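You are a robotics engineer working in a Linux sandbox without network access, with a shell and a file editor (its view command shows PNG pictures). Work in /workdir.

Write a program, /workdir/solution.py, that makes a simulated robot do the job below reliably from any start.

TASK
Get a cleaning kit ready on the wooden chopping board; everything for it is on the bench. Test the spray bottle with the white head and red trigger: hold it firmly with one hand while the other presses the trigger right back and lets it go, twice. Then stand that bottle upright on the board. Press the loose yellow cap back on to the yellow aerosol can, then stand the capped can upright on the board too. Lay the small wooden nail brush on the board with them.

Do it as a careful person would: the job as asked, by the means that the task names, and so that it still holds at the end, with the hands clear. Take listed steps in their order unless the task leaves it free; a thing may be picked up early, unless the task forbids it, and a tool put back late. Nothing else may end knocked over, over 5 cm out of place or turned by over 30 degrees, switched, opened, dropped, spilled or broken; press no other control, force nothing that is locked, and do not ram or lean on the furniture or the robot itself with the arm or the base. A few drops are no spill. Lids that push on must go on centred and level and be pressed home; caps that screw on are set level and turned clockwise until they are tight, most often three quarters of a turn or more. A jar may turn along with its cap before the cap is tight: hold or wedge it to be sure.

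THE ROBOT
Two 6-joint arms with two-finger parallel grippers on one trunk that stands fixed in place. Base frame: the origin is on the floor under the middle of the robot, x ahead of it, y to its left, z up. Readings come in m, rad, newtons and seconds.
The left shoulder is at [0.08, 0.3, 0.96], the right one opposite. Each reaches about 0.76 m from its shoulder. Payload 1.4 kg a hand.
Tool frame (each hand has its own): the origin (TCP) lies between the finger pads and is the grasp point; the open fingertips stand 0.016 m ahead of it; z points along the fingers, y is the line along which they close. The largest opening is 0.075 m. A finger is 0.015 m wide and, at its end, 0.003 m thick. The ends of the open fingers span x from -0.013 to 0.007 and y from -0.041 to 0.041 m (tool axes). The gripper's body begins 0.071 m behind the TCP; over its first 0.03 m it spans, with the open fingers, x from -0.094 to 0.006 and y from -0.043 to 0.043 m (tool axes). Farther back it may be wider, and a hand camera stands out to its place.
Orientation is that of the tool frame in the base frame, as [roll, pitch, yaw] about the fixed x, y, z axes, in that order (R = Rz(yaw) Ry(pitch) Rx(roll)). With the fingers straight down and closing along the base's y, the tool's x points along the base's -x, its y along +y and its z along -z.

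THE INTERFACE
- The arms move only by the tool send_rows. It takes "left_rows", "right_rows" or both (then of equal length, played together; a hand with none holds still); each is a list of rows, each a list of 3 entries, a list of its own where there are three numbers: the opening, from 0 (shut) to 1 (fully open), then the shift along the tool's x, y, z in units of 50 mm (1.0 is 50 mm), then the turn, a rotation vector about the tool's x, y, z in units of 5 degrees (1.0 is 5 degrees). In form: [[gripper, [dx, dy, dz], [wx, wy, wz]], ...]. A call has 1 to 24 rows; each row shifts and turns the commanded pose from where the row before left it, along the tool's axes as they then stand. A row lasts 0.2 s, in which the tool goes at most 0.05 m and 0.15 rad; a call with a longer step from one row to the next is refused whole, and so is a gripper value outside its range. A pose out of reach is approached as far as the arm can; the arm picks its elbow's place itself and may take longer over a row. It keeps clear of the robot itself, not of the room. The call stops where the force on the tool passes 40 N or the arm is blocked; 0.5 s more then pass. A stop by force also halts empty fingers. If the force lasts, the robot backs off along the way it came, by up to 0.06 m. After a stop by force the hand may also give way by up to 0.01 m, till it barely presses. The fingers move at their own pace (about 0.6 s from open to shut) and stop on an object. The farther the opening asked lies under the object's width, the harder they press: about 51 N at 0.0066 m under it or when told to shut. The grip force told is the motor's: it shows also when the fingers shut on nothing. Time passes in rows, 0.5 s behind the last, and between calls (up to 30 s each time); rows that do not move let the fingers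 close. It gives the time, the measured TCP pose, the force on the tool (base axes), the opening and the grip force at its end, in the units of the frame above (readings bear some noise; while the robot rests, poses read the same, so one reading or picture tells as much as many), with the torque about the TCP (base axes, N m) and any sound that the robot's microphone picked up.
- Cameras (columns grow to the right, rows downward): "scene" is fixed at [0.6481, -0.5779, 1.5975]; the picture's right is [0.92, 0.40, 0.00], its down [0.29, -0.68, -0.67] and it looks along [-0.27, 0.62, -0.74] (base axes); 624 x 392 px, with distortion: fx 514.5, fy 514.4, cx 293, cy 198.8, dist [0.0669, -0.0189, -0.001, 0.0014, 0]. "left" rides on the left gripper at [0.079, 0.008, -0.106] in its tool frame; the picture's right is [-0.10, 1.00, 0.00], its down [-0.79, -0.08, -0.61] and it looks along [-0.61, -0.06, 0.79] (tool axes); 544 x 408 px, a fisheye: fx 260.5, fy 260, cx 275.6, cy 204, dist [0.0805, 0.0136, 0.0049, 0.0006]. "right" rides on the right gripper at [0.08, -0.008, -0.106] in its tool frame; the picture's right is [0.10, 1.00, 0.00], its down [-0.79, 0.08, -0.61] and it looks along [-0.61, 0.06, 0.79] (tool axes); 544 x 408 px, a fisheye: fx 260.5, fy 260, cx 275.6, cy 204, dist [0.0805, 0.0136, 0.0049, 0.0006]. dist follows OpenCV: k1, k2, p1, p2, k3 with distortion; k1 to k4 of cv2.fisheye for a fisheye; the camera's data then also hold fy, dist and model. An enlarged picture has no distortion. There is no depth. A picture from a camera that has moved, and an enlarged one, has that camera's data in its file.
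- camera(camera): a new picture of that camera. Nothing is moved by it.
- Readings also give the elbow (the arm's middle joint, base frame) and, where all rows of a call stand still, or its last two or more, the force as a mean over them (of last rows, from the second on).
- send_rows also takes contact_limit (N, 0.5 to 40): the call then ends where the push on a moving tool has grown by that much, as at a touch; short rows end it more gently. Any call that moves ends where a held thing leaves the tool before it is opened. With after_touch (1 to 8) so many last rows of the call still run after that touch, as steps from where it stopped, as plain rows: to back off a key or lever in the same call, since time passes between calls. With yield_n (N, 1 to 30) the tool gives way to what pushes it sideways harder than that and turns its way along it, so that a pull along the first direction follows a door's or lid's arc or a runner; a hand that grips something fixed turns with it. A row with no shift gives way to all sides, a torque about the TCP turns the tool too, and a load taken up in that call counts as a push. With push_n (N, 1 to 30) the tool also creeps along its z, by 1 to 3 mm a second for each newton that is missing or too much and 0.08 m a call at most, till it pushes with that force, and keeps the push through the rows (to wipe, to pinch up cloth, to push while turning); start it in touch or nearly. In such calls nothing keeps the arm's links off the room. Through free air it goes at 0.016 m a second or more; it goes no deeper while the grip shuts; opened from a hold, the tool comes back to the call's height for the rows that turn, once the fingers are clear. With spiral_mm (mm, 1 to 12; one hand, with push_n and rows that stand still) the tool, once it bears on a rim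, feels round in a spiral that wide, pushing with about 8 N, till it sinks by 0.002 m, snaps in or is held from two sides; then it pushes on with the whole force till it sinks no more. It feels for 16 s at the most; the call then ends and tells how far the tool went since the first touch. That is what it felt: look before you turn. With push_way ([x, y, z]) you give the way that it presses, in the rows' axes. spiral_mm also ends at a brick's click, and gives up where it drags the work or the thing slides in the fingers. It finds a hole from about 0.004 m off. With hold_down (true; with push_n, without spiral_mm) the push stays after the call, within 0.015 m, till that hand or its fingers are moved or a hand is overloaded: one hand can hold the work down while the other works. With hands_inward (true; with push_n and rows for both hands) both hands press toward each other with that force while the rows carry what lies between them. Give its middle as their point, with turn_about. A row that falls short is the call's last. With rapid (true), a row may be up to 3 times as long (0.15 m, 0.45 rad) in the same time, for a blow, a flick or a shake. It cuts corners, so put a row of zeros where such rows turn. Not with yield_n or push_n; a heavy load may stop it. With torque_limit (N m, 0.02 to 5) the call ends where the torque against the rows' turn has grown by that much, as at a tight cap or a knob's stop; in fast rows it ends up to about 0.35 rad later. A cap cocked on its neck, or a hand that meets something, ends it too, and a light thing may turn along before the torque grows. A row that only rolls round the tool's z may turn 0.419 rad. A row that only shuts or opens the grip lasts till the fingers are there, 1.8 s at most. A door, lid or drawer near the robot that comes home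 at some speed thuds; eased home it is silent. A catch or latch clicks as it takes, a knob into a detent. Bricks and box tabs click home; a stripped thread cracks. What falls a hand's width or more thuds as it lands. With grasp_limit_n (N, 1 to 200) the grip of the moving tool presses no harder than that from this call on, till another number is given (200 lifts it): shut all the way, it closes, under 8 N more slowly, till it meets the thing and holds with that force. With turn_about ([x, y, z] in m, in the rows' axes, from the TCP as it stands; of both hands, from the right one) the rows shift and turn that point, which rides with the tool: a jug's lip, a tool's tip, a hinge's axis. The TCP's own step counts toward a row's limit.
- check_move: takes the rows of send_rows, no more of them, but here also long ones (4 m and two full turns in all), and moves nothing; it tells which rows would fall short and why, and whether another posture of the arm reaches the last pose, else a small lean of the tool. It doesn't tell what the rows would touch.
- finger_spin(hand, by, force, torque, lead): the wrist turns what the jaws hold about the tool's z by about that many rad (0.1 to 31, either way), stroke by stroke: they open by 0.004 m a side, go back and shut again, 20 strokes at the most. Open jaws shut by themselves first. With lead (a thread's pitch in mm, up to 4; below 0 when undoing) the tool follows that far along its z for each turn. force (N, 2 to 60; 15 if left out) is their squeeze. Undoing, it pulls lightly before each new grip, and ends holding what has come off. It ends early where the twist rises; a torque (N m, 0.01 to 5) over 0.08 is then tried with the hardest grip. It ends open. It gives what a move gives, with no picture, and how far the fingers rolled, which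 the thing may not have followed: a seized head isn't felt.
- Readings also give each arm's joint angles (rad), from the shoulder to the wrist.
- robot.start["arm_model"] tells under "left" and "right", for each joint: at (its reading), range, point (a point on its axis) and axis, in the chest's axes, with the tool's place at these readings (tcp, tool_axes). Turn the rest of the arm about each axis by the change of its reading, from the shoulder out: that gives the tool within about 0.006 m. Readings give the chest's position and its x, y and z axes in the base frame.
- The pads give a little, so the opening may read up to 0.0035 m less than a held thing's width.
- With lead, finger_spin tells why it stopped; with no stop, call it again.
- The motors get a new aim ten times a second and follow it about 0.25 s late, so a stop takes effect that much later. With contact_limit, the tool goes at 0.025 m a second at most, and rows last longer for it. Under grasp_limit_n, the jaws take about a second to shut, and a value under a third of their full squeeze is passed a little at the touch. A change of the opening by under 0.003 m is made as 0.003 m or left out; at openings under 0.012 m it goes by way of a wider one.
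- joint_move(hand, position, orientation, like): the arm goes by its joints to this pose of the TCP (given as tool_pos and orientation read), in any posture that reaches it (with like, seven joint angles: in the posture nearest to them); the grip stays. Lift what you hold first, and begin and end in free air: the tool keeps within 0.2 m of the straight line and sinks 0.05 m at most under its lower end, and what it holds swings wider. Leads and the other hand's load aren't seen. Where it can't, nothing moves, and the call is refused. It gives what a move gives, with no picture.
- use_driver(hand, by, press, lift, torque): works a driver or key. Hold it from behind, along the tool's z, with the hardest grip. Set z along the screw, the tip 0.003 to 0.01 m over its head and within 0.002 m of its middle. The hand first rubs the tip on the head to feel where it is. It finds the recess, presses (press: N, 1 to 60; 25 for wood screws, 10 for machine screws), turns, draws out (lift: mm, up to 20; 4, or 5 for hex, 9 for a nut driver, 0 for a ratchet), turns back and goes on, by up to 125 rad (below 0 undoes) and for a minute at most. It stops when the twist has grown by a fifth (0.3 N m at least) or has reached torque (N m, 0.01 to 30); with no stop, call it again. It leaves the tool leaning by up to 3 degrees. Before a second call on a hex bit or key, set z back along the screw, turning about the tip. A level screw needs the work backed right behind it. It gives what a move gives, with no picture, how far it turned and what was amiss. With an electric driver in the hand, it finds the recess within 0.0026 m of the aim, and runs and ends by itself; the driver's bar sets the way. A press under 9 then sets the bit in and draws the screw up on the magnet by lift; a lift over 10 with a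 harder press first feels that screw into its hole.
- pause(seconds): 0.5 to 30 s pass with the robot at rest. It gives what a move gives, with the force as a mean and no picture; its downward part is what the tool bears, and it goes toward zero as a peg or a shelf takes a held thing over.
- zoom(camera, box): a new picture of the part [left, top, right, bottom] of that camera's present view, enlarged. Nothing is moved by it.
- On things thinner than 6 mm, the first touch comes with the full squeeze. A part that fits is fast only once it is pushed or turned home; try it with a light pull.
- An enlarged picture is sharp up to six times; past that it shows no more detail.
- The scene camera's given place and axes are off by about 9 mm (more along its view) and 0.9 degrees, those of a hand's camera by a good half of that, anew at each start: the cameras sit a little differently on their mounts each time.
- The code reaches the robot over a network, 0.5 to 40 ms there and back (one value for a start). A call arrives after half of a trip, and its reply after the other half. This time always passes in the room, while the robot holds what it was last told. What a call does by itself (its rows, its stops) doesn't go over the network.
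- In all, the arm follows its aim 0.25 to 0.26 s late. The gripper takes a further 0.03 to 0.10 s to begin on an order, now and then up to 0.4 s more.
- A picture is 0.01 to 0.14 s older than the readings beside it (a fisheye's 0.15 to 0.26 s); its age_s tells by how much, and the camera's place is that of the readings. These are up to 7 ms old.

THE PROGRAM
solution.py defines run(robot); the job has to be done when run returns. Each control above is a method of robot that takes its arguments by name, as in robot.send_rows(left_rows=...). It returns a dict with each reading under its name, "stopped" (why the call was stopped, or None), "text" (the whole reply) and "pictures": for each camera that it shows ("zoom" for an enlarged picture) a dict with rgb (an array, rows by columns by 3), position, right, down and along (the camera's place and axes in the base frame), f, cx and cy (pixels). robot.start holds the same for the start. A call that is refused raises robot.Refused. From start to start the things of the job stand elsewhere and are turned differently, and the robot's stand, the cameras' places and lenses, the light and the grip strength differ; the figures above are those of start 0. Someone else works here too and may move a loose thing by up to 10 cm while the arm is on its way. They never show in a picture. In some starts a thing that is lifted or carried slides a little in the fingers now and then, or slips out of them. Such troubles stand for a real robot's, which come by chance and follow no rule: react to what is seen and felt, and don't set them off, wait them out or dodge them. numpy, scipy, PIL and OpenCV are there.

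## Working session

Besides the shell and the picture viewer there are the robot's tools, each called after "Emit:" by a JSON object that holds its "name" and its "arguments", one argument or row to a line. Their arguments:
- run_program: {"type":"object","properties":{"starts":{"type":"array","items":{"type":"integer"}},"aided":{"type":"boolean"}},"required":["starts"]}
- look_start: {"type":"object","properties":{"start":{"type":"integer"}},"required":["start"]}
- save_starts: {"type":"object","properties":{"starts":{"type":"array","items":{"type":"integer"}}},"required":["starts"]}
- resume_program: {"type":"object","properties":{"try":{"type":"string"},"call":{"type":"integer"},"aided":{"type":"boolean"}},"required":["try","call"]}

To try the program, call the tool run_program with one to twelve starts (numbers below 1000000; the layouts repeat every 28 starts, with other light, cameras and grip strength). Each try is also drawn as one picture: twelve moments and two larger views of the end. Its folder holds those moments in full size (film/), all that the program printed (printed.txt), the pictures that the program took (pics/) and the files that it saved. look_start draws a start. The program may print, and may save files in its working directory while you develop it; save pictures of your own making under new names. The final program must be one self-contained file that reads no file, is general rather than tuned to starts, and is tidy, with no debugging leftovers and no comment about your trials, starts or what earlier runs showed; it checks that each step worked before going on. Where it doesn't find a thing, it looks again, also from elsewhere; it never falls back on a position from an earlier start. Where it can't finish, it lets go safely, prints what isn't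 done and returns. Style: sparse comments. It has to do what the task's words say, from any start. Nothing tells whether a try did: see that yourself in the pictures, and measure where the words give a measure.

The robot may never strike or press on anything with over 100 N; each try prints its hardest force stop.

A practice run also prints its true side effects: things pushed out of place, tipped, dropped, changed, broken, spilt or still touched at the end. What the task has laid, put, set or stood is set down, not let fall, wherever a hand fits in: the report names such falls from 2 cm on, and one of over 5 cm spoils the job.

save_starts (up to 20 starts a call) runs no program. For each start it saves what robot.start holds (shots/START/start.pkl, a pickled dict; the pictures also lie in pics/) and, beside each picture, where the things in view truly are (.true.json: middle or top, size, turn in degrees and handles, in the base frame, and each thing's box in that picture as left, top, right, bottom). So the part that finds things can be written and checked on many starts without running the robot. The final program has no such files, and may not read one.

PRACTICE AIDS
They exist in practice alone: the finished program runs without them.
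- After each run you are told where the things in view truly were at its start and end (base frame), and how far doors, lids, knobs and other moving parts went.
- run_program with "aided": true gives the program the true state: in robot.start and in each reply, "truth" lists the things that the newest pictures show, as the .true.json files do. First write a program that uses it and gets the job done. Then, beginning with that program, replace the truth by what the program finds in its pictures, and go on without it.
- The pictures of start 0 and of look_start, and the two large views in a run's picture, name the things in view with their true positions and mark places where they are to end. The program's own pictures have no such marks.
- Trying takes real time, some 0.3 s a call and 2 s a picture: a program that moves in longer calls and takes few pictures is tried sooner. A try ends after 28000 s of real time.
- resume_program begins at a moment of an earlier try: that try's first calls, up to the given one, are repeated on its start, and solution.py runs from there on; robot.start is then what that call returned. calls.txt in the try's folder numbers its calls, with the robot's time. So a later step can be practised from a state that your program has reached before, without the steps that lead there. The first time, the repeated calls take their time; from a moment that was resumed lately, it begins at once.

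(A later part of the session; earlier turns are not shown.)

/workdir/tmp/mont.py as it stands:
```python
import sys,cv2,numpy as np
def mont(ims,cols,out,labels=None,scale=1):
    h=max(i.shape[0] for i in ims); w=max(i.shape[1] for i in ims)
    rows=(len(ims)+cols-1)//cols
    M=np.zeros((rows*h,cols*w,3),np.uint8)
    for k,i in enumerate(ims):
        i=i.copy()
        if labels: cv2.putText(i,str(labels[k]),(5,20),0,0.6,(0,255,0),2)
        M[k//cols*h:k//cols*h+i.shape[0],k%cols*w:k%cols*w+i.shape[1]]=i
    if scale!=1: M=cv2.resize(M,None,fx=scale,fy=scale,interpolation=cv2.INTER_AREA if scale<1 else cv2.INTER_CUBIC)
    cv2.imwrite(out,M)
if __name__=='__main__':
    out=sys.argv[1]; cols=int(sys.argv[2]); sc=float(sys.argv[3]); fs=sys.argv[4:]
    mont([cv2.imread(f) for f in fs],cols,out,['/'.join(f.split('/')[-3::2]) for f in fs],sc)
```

View /workdir/tmp/m0.png

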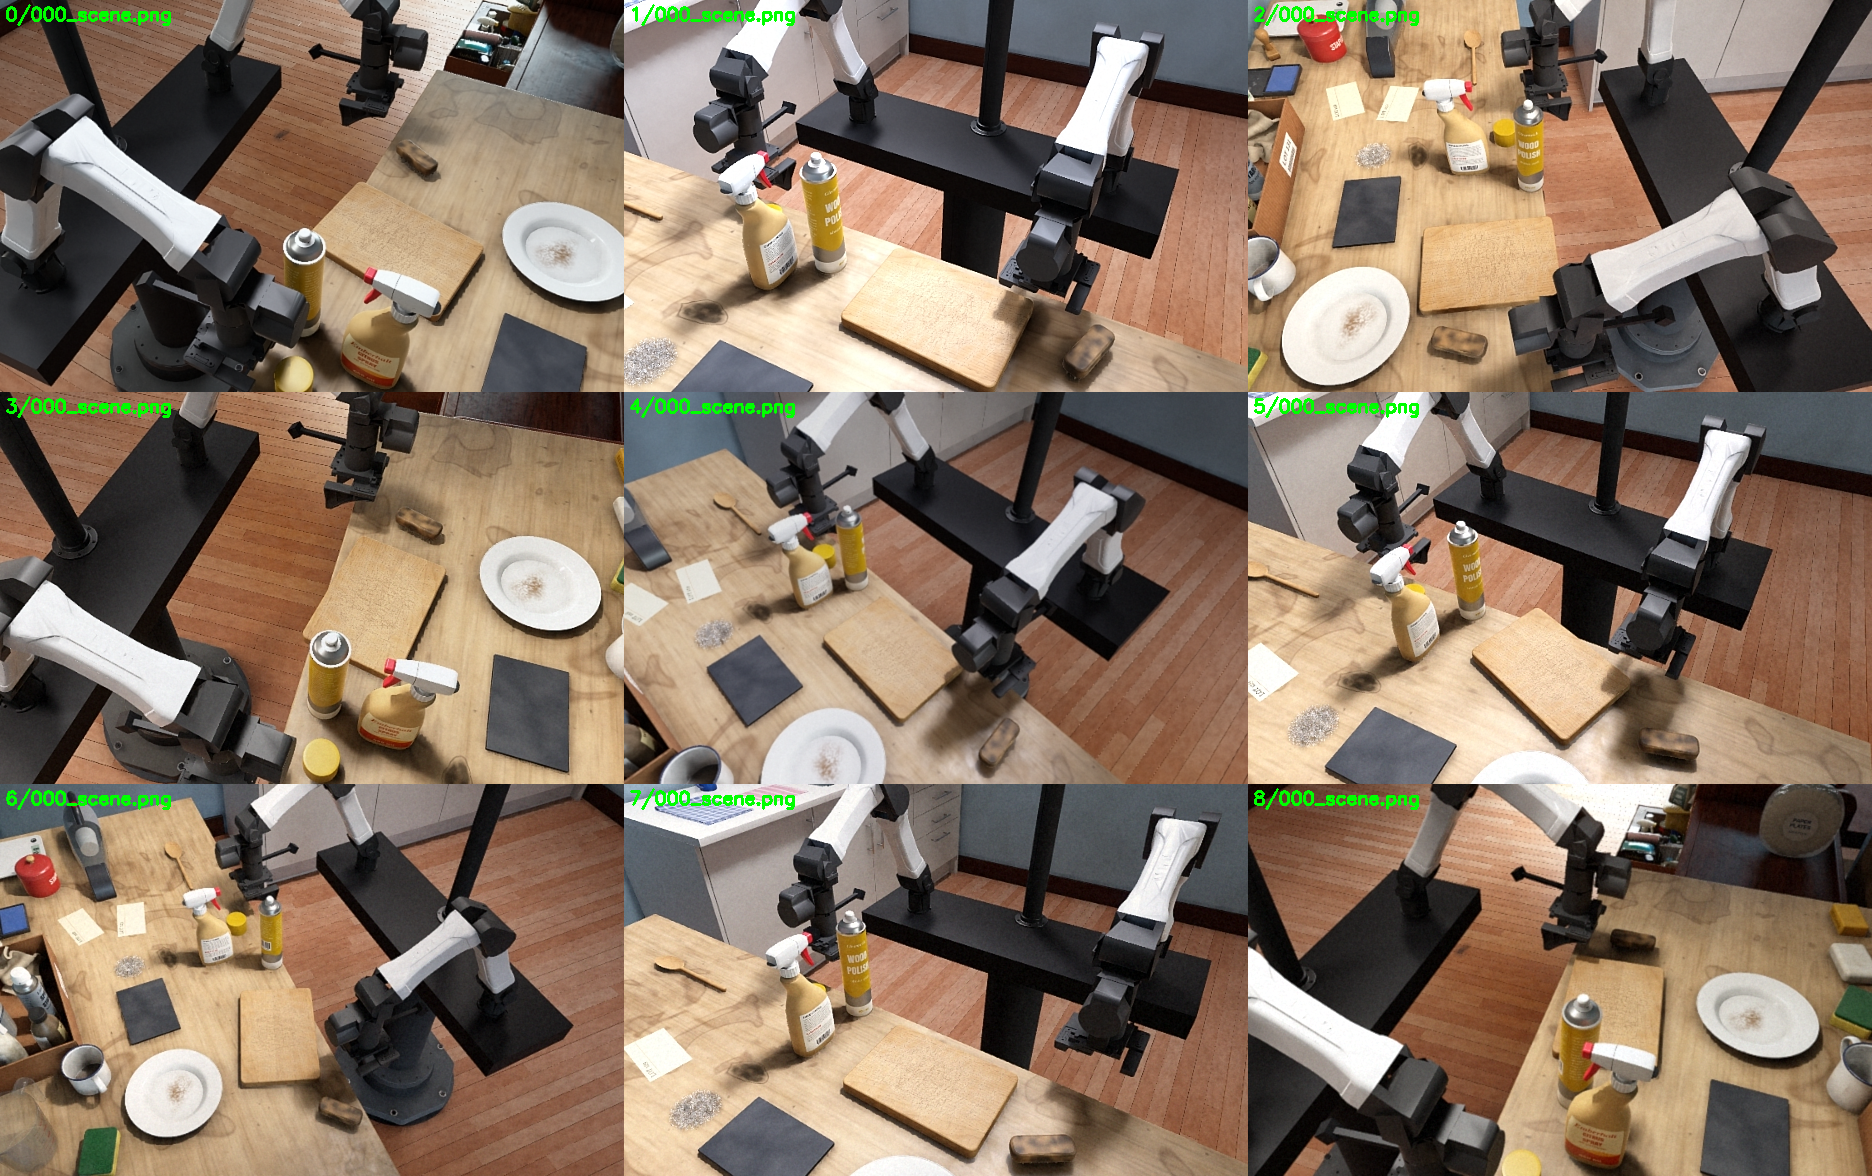

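View /workdir/tmp/m1.png

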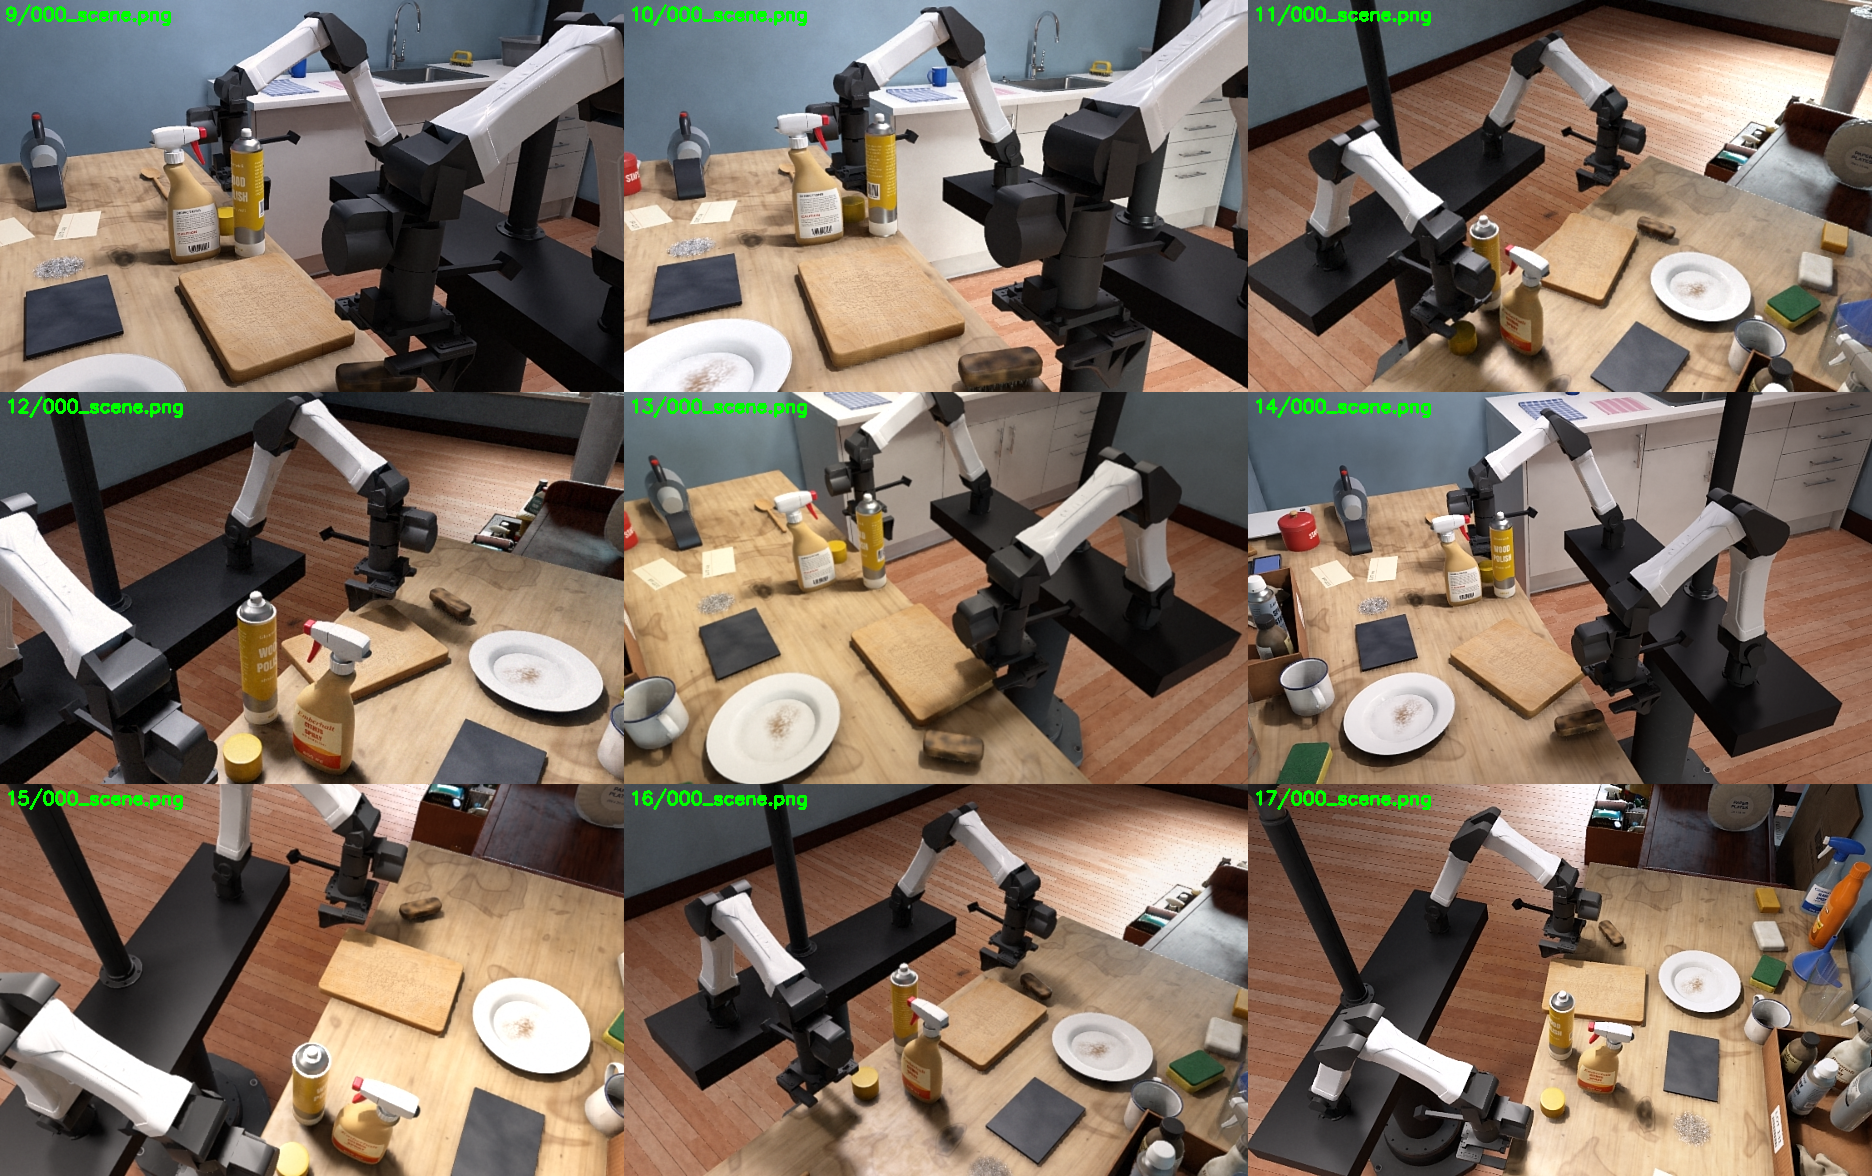

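View /workdir/tmp/m2.png

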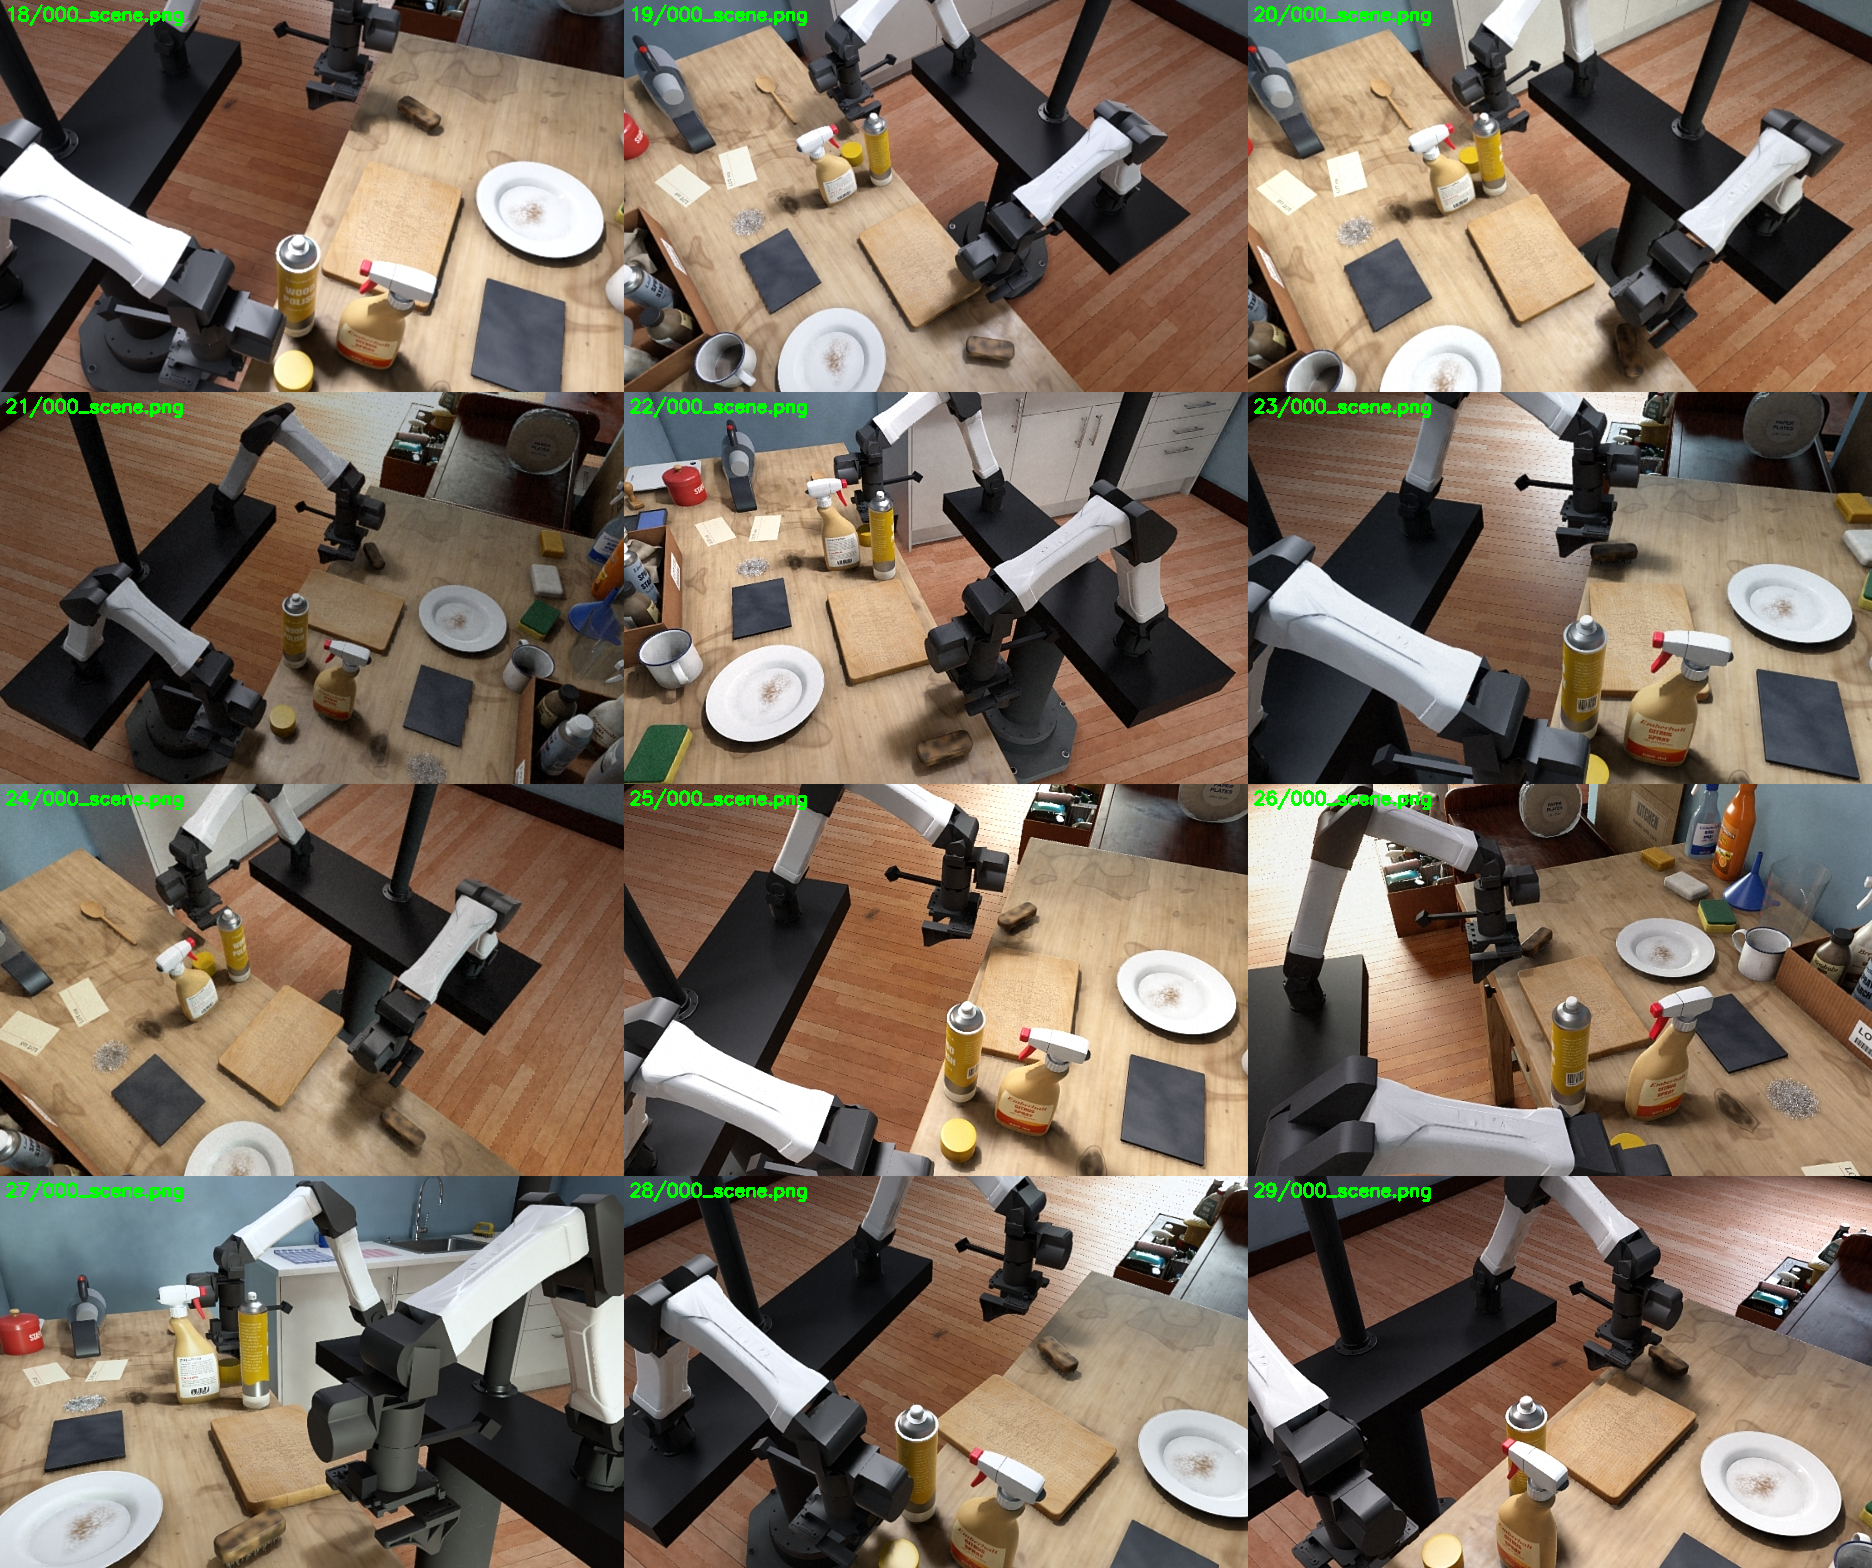

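```bash
cd /workdir; cat > solution.py <<'E'
import numpy as np, time, os
def run(robot):
    print(os.getcwd(), [a for a in dir(robot) if not a.startswith('_')])
    t=time.time()
    for box in ([130,90,290,250],[140,100,220,180],[215,95,295,175],[340,180,600,392],[320,330,430,392]):
        r=robot.zoom(camera='scene',box=box)
        print(time.time()-t,{k:(v if k!='rgb' else v.shape) for k,v in r['pictures']['zoom'].items()})
    print(r['text']); print(r.keys())
    r=robot.send_rows(left_rows=[[1,[0,0,-0.8],[0,0,0]]]*3)
    print(time.time()-t,r['text'],r.keys(),list(r['pictures'].keys()))
    r=robot.camera(camera='scene')
    print(time.time()-t,r['text'],r.keys(),list(r['pictures'].keys()))
    r=robot.check_move(left_rows=[[1,[0,0,-0.8],[0,0,0]],[1,[-8,0,-0.8],[0,0,0]]])
    print(time.time()-t,r['text'],r.keys())
    r=robot.pause(seconds=1)
    print(time.time()-t,r['text'],r.keys())
    r=robot.send_rows(left_rows=[[0,[0,0,0],[0,0,0]]]*3)
    print(time.time()-t,r['text'],r.keys(),list(r['pictures'].keys()))
    r=robot.camera(camera='left')
    r=robot.send_rows(left_rows=[[1,[0,0,0],[0,0,3]]]*6)
    r=robot.camera(camera='scene')
    print(r.get('truth'))
E
```

```text
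(no output)
```

Emit:
{"name": "run_program", "arguments": {
  "starts": [10],
  "aided": true
}}

```text
start 10: the program ran to its end; ended at 6 s after 13 calls; force stops 0; side effects: none; picture: runs/004_start10/film.png
truly, at the start (base frame, m): citrus spray bottle middle [0.552, -0.226, 0.951], turned -4.0 degrees; citrus spray trigger middle [0.536, -0.225, 1.049], turned to -0.0 degrees (shut 0.0, open 19.0); board top [0.545, 0.025, 0.874], turned -94.0 degrees; wood polish can middle [0.432, -0.2, 0.961], turned -10.0 degrees; nail brush middle [0.482, 0.256, 0.868], turned 165.0 degrees; can cap middle [0.46, -0.299, 0.871], turned -94.0 degrees; wood polish button middle [0.432, -0.2, 1.079], slid to -0.0 (shut 0.0, open 0.003); spray head middle [0.564, -0.227, 0.981], turned -4.0 degrees; bench middle drawer middle [0.591, -0.204, 0.727], slid to 0.0 (shut 0.0, open 0.32); bench left drawer middle [0.625, 0.245, 0.727], slid to 0.0 (shut 0.0, open 0.32); wooden board middle [0.545, 0.025, 0.863], turned -94.0 degrees; wooden spoon middle [0.506, -0.623, 0.859], turned -94.0 degrees; lot card middle [0.713, -0.474, 0.852], turned -105.0 degrees; slate middle [0.773, -0.142, 0.856], turned -94.0 degrees; bench right drawer middle [0.557, -0.652, 0.727], slid to 0.0 (shut 0.0, open 0.32); dinner plate middle [0.792, 0.107, 0.864], turned -94.0 degrees
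truly, at the end (base frame, m): citrus spray bottle middle [0.552, -0.226, 0.951], turned -4.0 degrees; citrus spray trigger middle [0.536, -0.225, 1.049], turned to -0.0 degrees (shut 0.0, open 19.0); board top [0.545, 0.025, 0.874], turned -94.0 degrees; wood polish can middle [0.432, -0.2, 0.961], turned -10.0 degrees; nail brush middle [0.482, 0.256, 0.868], turned 165.0 degrees; can cap middle [0.46, -0.299, 0.871], turned -94.0 degrees; wood polish button middle [0.432, -0.2, 1.079], slid to -0.0 (shut 0.0, open 0.003); spray head middle [0.564, -0.227, 0.981], turned -4.0 degrees; bench middle drawer middle [0.591, -0.204, 0.727], slid to 0.0 (shut 0.0, open 0.32); wooden board middle [0.545, 0.025, 0.863], turned -94.0 degrees; wooden spoon middle [0.506, -0.623, 0.859], turned -94.0 degrees; lot card middle [0.713, -0.474, 0.852], turned -105.0 degrees; bench left drawer middle [0.625, 0.245, 0.727], slid to 0.0 (shut 0.0, open 0.32); slate middle [0.773, -0.142, 0.856], turned -94.0 degrees; bench right drawer middle [0.557, -0.652, 0.727], slid to 0.0 (shut 0.0, open 0.32)
truly, parts that move: citrus spray trigger turns from 0 (shut) to 19 (open) degrees: -0 at the start, -0 to -0 on the way, -0 at the end; wood polish button slides from 0 (shut) to 3 (open) mm: -0 at the start, -0 to -0 on the way, -0 at the end; bench middle drawer slides from 0 (shut) to 320 (open) mm: 0 at the start, 0 to 0 on the way, 0 at the end; bench left drawer slides from 0 (shut) to 320 (open) mm: 0 at the start, 0 to 0 on the way, 0 at the end; bench right drawer slides from 0 (shut) to 320 (open) mm: 0 at the start, 0 to 0 on the way, 0 at the end
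les', 'right_elbow', "left joints allow a turn about the tool's z of", 'chest position', 'chest axes', 'truth', 'pictures']) []
[{'name': 'citrus spray bottle', 'centre': [0.552, -0.226, 0.951], 'size': [0.09, 0.054, 0.2], 'yaw': -4.0, 'tilt': 0, 'foot_top_z': [0.851, 1.051]}, {'name': 'citrus spray trigger', 'centre': [0.536, -0.225, 1.049], 'handles': [[0.53, -0.224, 1.04]], 'moves': 'turns', 'axis': [-0.08, -1.0, 0.0], 'pivot': [0.542, -0.225, 1.07], 'now': -0.0, 'shut_open': [0.0, 19.0]}, {'name': 'board', 'top': [0.545, 0.025, 0.874], 'size': [0.239, 0.162], 'yaw': -94.0}, {'name': 'wood polish can', 'centre': [0.432, -0.2, 0.961], 'size': [0.056, 0.056, 0.219], 'yaw': -10.0, 'tilt': 0, 'foot_top_z': [0.851, 1.071]}, {'name': 'nail brush', 'centre': [0.482, 0.256, 0.868], 'size': [0.095, 0.036, 0.034], 'yaw': 165.0, 'tilt': 0, 'foot_top_z': [0.851, 0.885]}, {'name': 'can cap', 'centre': [0.46, -0.299, 0.871], 'size': [0.057, 0.056, 0.04], 'yaw': -94.0, 'tilt': 0, 'foot_top_z': [0.851, 0.891]}, {'name': 'wood polish button', 'centre': [0.432, -0.2, 1.079], 'handles': [[0.432, -0.2, 1.086]], 'moves': 'slides', 'axis': [0.0, 0.0, -1.0], 'now': -0.0, 'shut_open': [0.0, 0.003]}, {'name': 'spray head', 'centre': [0.564, -0.227, 0.981], 'size': [0.086, 0.032, 0.224], 'yaw': -4.0, 'tilt': 0, 'foot_top_z': [0.869, 1.093]}, {'name': 'bench middle drawer', 'centre': [0.591, -0.204, 0.727], 'handles': [[0.394, -0.189, 0.748]], 'moves': 'slides', 'axis': [-1.0, 0.08, 0.0], 'now': 0.0, 'shut_open': [0.0, 0.32]}, {'name': 'wooden board', 'centre': [0.545, 0.025, 0.863], 'size': [0.26, 0.18, 0.022], 'yaw': -94.0, 'tilt': 0, 'foot_top_z': [0.852, 0.874]}, {'name': 'wooden spoon', 'centre': [0.506, -0.623, 0.859], 'size': [0.239, 0.048, 0.015], 'yaw': -94.0, 'tilt': 0, 'foot_top_z':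 [0.851, 0.867], 'handles': [[0.51, -0.576, 0.858]]}, {'name': 'lot card', 'centre': [0.713, -0.474, 0.852], 'size': [0.127, 0.076, 0.0], 'yaw': -105.0, 'tilt': 0, 'foot_top_z': [0.851, 0.852]}, {'name': 'bench left drawer', 'centre': [0.625, 0.245, 0.727], 'handles': [[0.428, 0.26, 0.748]], 'moves': 'slides', 'axis': [-1.0, 0.08, 0.0], 'now': 0.0, 'shut_open': [0.0, 0.32]}, {'name': 'slate', 'centre': [0.773, -0.142, 0.856], 'size': [0.17, 0.12, 0.009], 'yaw': -94.0, 'tilt': 0, 'foot_top_z': [0.851, 0.86]}, {'name': 'bench right drawer', 'centre': [0.557, -0.652, 0.727], 'handles': [[0.36, -0.637, 0.748]], 'moves': 'slides', 'axis': [-1.0, 0.08, 0.0], 'now': 0.0, 'shut_open': [0.0, 0.32]}]
```

```bash
cd /workdir; ls -R runs/004_start10; head -c 9000 runs/004_start10/printed.txt; cat runs/004_start10/calls.txt
```

```text
runs/004_start10:
calls.txt
film
film.png
pics
printed.txt
solution.py

runs/004_start10/film:
00_0s.png
01_0s.png
02_1s.png
03_1s.png
04_1s.png
05_1s.png
06_6s.png
07_6s.png
08_6s.png
09_6s.png
10_6s.png
11_6s.png

runs/004_start10/pics:
000_left.json
000_left.png
000_right.json
000_right.png
000_scene.json
000_scene.png
001_zoom.json
001_zoom.png
002_zoom.json
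002_zoom.png
003_zoom.json
003_zoom.png
004_zoom.json
004_zoom.png
005_zoom.json
005_zoom.png
007_scene.json
007_scene.png
011_left.json
011_left.png
013_scene.json
013_scene.png
/workdir/runs/004_start10 ['Refused', 'start']
0.6541352272033691 {'position': array([0.7923, 0.6405, 1.2632]), 'right': array([-0.8874,  0.4611,  0.    ]), 'down': array([ 0.1604,  0.3088, -0.9375]), 'along': array([-0.4322, -0.8319, -0.348 ]), 'f': 1201.7, 'cx': 512.6, 'cy': 263.7, 'age_s': 0.11, 'rgb': (388, 624, 3)}
1.113027572631836 {'position': array([0.7923, 0.6405, 1.2632]), 'right': array([-0.8874,  0.4611,  0.    ]), 'down': array([ 0.1604,  0.3088, -0.9375]), 'along': array([-0.4322, -0.8319, -0.348 ]), 'f': 2405.9, 'cx': 860.0, 'cy': 479.3, 'age_s': 0.064, 'rgb': (388, 624, 3)}
1.5102784633636475 {'position': array([0.7923, 0.6405, 1.2632]), 'right': array([-0.8874,  0.4611,  0.    ]), 'down': array([ 0.1604,  0.3088, -0.9375]), 'along': array([-0.4322, -0.8319, -0.348 ]), 'f': 2405.9, 'cx': 496.8, 'cy': 503.9, 'age_s': 0.074, 'rgb': (388, 624, 3)}
1.9168570041656494 {'position': array([0.7923, 0.6405, 1.2632]), 'right': array([-0.8874,  0.4611,  0.    ]), 'down': array([ 0.1604,  0.3088, -0.9375]), 'along': array([-0.4322, -0.8319, -0.348 ]), 'f': 912.0, 'cx': 23.3, 'cy': 34.5, 'age_s': 0.084, 'rgb': (388, 624, 3)}
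2.2891805171966553 {'position': array([0.7923, 0.6405, 1.2632]), 'right': array([-0.8874,  0.4611,  0.    ]), 'down': array([ 0.1604,  0.3088, -0.9375]), 'along': array([-0.4322, -0.8319, -0.348 ]), 'f': 2826.9, 'cx': -152.5, 'cy': -726.7, 'age_s': 0.104, 'rgb': (388, 624, 3)}
5.72 times; it has an f, cx and cy of its own
dict_keys(['stopped', 'text', '5.72 times; it has an f, cx and cy of its own', 'truth', 'pictures'])
3.456923246383667 t: 1.2
left_tool_pos: [0.3965, 0.2982, 1.0051]
left_orientation: [-3.134, -0.01, 3.133]
left_contact_force: [-6.5, -0.7, -3.0]
left_ft_torque: [0.0, -0.07, -0.02]
left_gripper_width: 0.0749
left_grip_force: 0.1
left_joint angles: [0.003, 0.45, 0.0, 1.171, 1.529, 1.564, -0.007]
left_elbow: [0.1951, 0.2999, 1.1979]
left hand out of reach, approached as far as the arm can: row 3 (row 3: joint 4 at its end (1 is at the shoulder); short by 0.006 m and 0.0 rad)
right_tool_pos: [0.3988, -0.3014, 0.886]
right_orientation: [-3.138, 0.011, -3.14]
right_contact_force: [-0.5, -0.2, 0.0]
right_ft_torque: [0.04, -0.04, -0.02]
right_gripper_width: 0.0749
right_grip_force: 0.0
right_joint angles: [-0.002, 0.463, 0.0, 1.627, 1.042, 1.574, -0.003]
right_elbow: [0.1981, -0.3, 1.196]
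left joints allow a turn about the tool's z of: [2.094, -2.094]
chest position: [0.0, -0.0001, 0.9601]
chest axes: [[1.0, 0.0, 0.0], [0.0, 1.0, 0.0], [0.0, 0.0, 1.0]] dict_keys(['stopped', 'text', 't', 'left_tool_pos', 'left_orientation', 'left_contact_force', 'left_ft_torque', 'left_gripper_width', 'left_grip_force', 'left_joint angles', 'left_elbow', 'left hand out of reach, approached as far as the arm can', 'right_tool_pos', 'right_orientation', 'right_contact_force', 'right_ft_torque', 'right_gripper_width', 'right_grip_force', 'right_joint angles', 'right_elbow', "left joints allow a turn about the tool's z of", 'chest position', 'chest axes', 'truth', 'pictures']) []
4.003234624862671 taken dict_keys(['stopped', 'text', 'taken', 'truth', 'pictures']) ['scene']
4.1435019969940186 left hand would fall short: row 1, 2 (row 1: joint 4 at its end (1 is at the shoulder); short by 0.039 m and 0.0 rad; no clear posture reaches the last pose from here) dict_keys(['stopped', 'text', 'left hand would fall short', 'truth', 'pictures'])
5.634880304336548 t: 2.7
left_tool_pos: [0.3965, 0.2981, 1.0052]
left_orientation: [-3.135, -0.008, 3.133]
left_contact_force: [-4.1, 0.9, -2.4]
left_mean force: [-3.48, -0.17, -2.14]
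left_ft_torque: [0.0, 0.02, -0.01]
left_gripper_width: 0.0749
left_grip_force: 0.0
left_joint angles: [0.003, 0.45, 0.0, 1.171, 1.529, 1.564, -0.007]
left_elbow: [0.1951, 0.2999, 1.1979]
right_tool_pos: [0.3988, -0.3014, 0.886]
right_orientation: [-3.138, 0.011, -3.14]
right_contact_force: [0.9, -0.7, -0.3]
right_mean force: [-0.25, -0.13, -0.11]
right_ft_torque: [0.02, -0.01, 0.01]
right_gripper_width: 0.0749
right_grip_force: 0.0
right_joint angles: [-0.002, 0.463, 0.0, 1.627, 1.042, 1.574, -0.003]
right_elbow: [0.1981, -0.3, 1.196]
chest position: [0.0, -0.0001, 0.9601]
chest axes: [[1.0, 0.0, 0.0], [0.0, 1.0, 0.0], [0.0, 0.0, 1.0]] dict_keys(['stopped', 'text', 't', 'left_tool_pos', 'left_orientation', 'left_contact_force', 'left_mean force', 'left_ft_torque', 'left_gripper_width', 'left_grip_force', 'left_joint angles', 'left_elbow', 'right_tool_pos', 'right_orientation', 'right_contact_force', 'right_mean force', 'right_ft_torque', 'right_gripper_width', 'right_grip_force', 'right_joint angles', 'right_elbow', 'chest position', 'chest axes', 'truth', 'pictures'])
7.228282690048218 t: 4.3
left_tool_pos: [0.3966, 0.2983, 1.0052]
left_orientation: [-3.135, -0.008, 3.133]
left_contact_force: [-1.8, -0.5, -0.5]
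left_mean force: [-1.16, -0.28, -0.99]
left_ft_torque: [-0.05, 0.01, -0.01]
left_gripper_width: 0.0
left_grip_force: 38.8
left_joint angles: [0.003, 0.45, 0.0, 1.171, 1.529, 1.564, -0.007]
left_elbow: [0.1951, 0.2999, 1.1979]
right_tool_pos: [0.3988, -0.3014, 0.886]
right_orientation: [-3.138, 0.011, -3.14]
right_contact_force: [-0.4, 0.1, -0.1]
right_mean force: [0.19, -0.12, 0.12]
right_ft_torque: [-0.02, 0.03, 0.0]
right_gripper_width: 0.0749
right_grip_force: 0.1
right_joint angles: [-0.002, 0.463, 0.0, 1.627, 1.042, 1.574, -0.003]
right_elbow: [0.1981, -0.3, 1.196]
left joints allow a turn about the tool's z of: [2.094, -2.094]
chest position: [0.0, -0.0001, 0.9601]
chest axes: [[1.0, 0.0, 0.0], [0.0, 1.0, 0.0], [0.0, 0.0, 1.0]] dict_keys(['stopped', 'text', 't', 'left_tool_pos', 'left_orientation', 'left_contact_force', 'left_mean force', 'left_ft_torque', 'left_gripper_width', 'left_grip_force', 'left_joint angles', 'left_elbow', 'right_tool_pos', 'right_orientation', 'right_contact_force', 'right_mean force', 'right_ft_torque', 'right_gripper_width', 'right_grip_force', 'right_joint angles', 'right_elbow', "left joints allow a turn about the tool's z of", 'chest position', 'chest axes', 'truth', 'pictures']) []
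[{'name': 'citrus spray bottle', 'centre': [0.552, -0.226, 0.951], 'size': [0.09, 0.054, 0.2], 'yaw': -4.0, 'tilt': 0, 'foot_top_z': [0.851, 1.051]}, {'name': 'citrus spray trigger', 'centre': [0.536, -0.225, 1.049], 'handles': [[0.53, -0.224, 1.04]], 'moves': 'turns', 'axis': [-0.08, -1.0, 0.0], 'pivot': [0.542, -0.225, 1.07], 'now': -0.0, 'shut_open': [0.0, 19.0]}, {'name': 'board', 'top': [0.545, 0.025, 0.874], 'size': [0.239, 0.162], 'yaw': -94.0}, {'name': 'wood polish can', 'centre': [0.432, -0.2, 0.961], 'size': [0.056, 0.056, 0.219], 'yaw': -10.0, 'tilt': 0, 'foot_top_z': [0.851, 1.071]}, {'name': 'nail brush', 'centre': [0.482, 0.256, 0.868], 'size': [0.095, 0.036, 0.034], 'yaw': 165.0, 'tilt': 0, 'foot_top_z': [0.851, 0.885]}, {'name': 'can cap', 'centre': [0.46, -0.299, 0.871], 'size': [0.057, 0.056, 0.04], 'yaw': -94.0, 'tilt': 0, 'foot_top_z': [0.851, 0.891]}, {'name': 'wood polish button', 'centre': [0.432, -0.2, 1.079], 'handles': [[0.432, -0.2, 1.086]], 'moves': 'slides', 'axis': [0.0, 0.0, -1.0], 'now': -0.0, 'shut_open': [0.0, 0.003]}, {'name': 'spray head', 'centre': [0.564, -0.227, 0.981], 'size': [0.086, 0.032, 0.224], 'yaw': -4.0, 'tilt': 0, 'foot_top_z': [0.869, 1.093]}, {'name': 'bench middle drawer', 'centre': [0.591, -0.204, 0.727], 'handles': [[0.394, -0.189, 0.748]], 'moves': 'slides', 'axis': [-1.0, 0.08, 0.0], 'now': 0.0, 'shut_open': [0.0, 0.32]}, {'name': 'wooden board', 'centre': [0.545, 0.025, 0.863], 'size': [0.26, 0.18, 0.022], 'yaw': -94.0, 'tilt': 0, 'foot_top_z': [0.852, 0.874]}, {'name': 'wooden spoon', 'centre': [0.506, -0.623, 0.859], 'size': [0.239, 0.048, 0.015], 'yaw': -94.0, 'tilt': 0, 'foot_top_z': [0.851, 0.867], 'handles': [[0.51, -0.576, 0.858]]}, {'name': 'lot card', 'centre': [0.713, -0.474, 0.852], 'size': [0.127, 0.076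, 0.0], 'yaw': -105.0, 'tilt': 0, 'foot_top_z': [0.851, 0.852]}, {'name': 'bench left drawer', 'centre': [0.625, 0.245, 0.727], 'handles': [[0.428, 0.26, 0.748]], 'moves': 'slides', 'axis': [-1.0, 0.08, 0.0], 'now': 0.0, 'shut_open': [0.0, 0.32]}, {'name': 'slate', 'centre': [0.773, -0.142, 0.856], 'size': [0.17, 0.12, 0.009], 'yaw': -94.0, 'tilt': 0, 'foot_top_z': [0.851, 0.86]}, {'name': 'bench right drawer', 'centre': [0.557, -0.652, 0.727], 'handles': [[0.36, -0.637, 0.748]], 'moves': 'slides', 'axis': [-1.0, 0.08, 0.0], 'now': 0.0, 'shut_open': [0.0, 0.32]}]
1 0.0 s zoom
2 0.1 s zoom
3 0.1 s zoom
4 0.1 s zoom
5 0.1 s zoom
6 1.2 s send_rows
7 1.2 s camera
8 1.2 s check_move
9 2.7 s pause
10 4.3 s send_rows
11 4.3 s camera
12 6.0 s send_rows
13 6.0 s camera
```

```bash
cd /workdir; python3 tmp/mont.py tmp/m0.png 3 1 runs/004_start10/pics/00[1-7]*.png runs/004_start10/pics/01*.png runs/004_start10/pics/000_left.png
```

```text
(no output)
```

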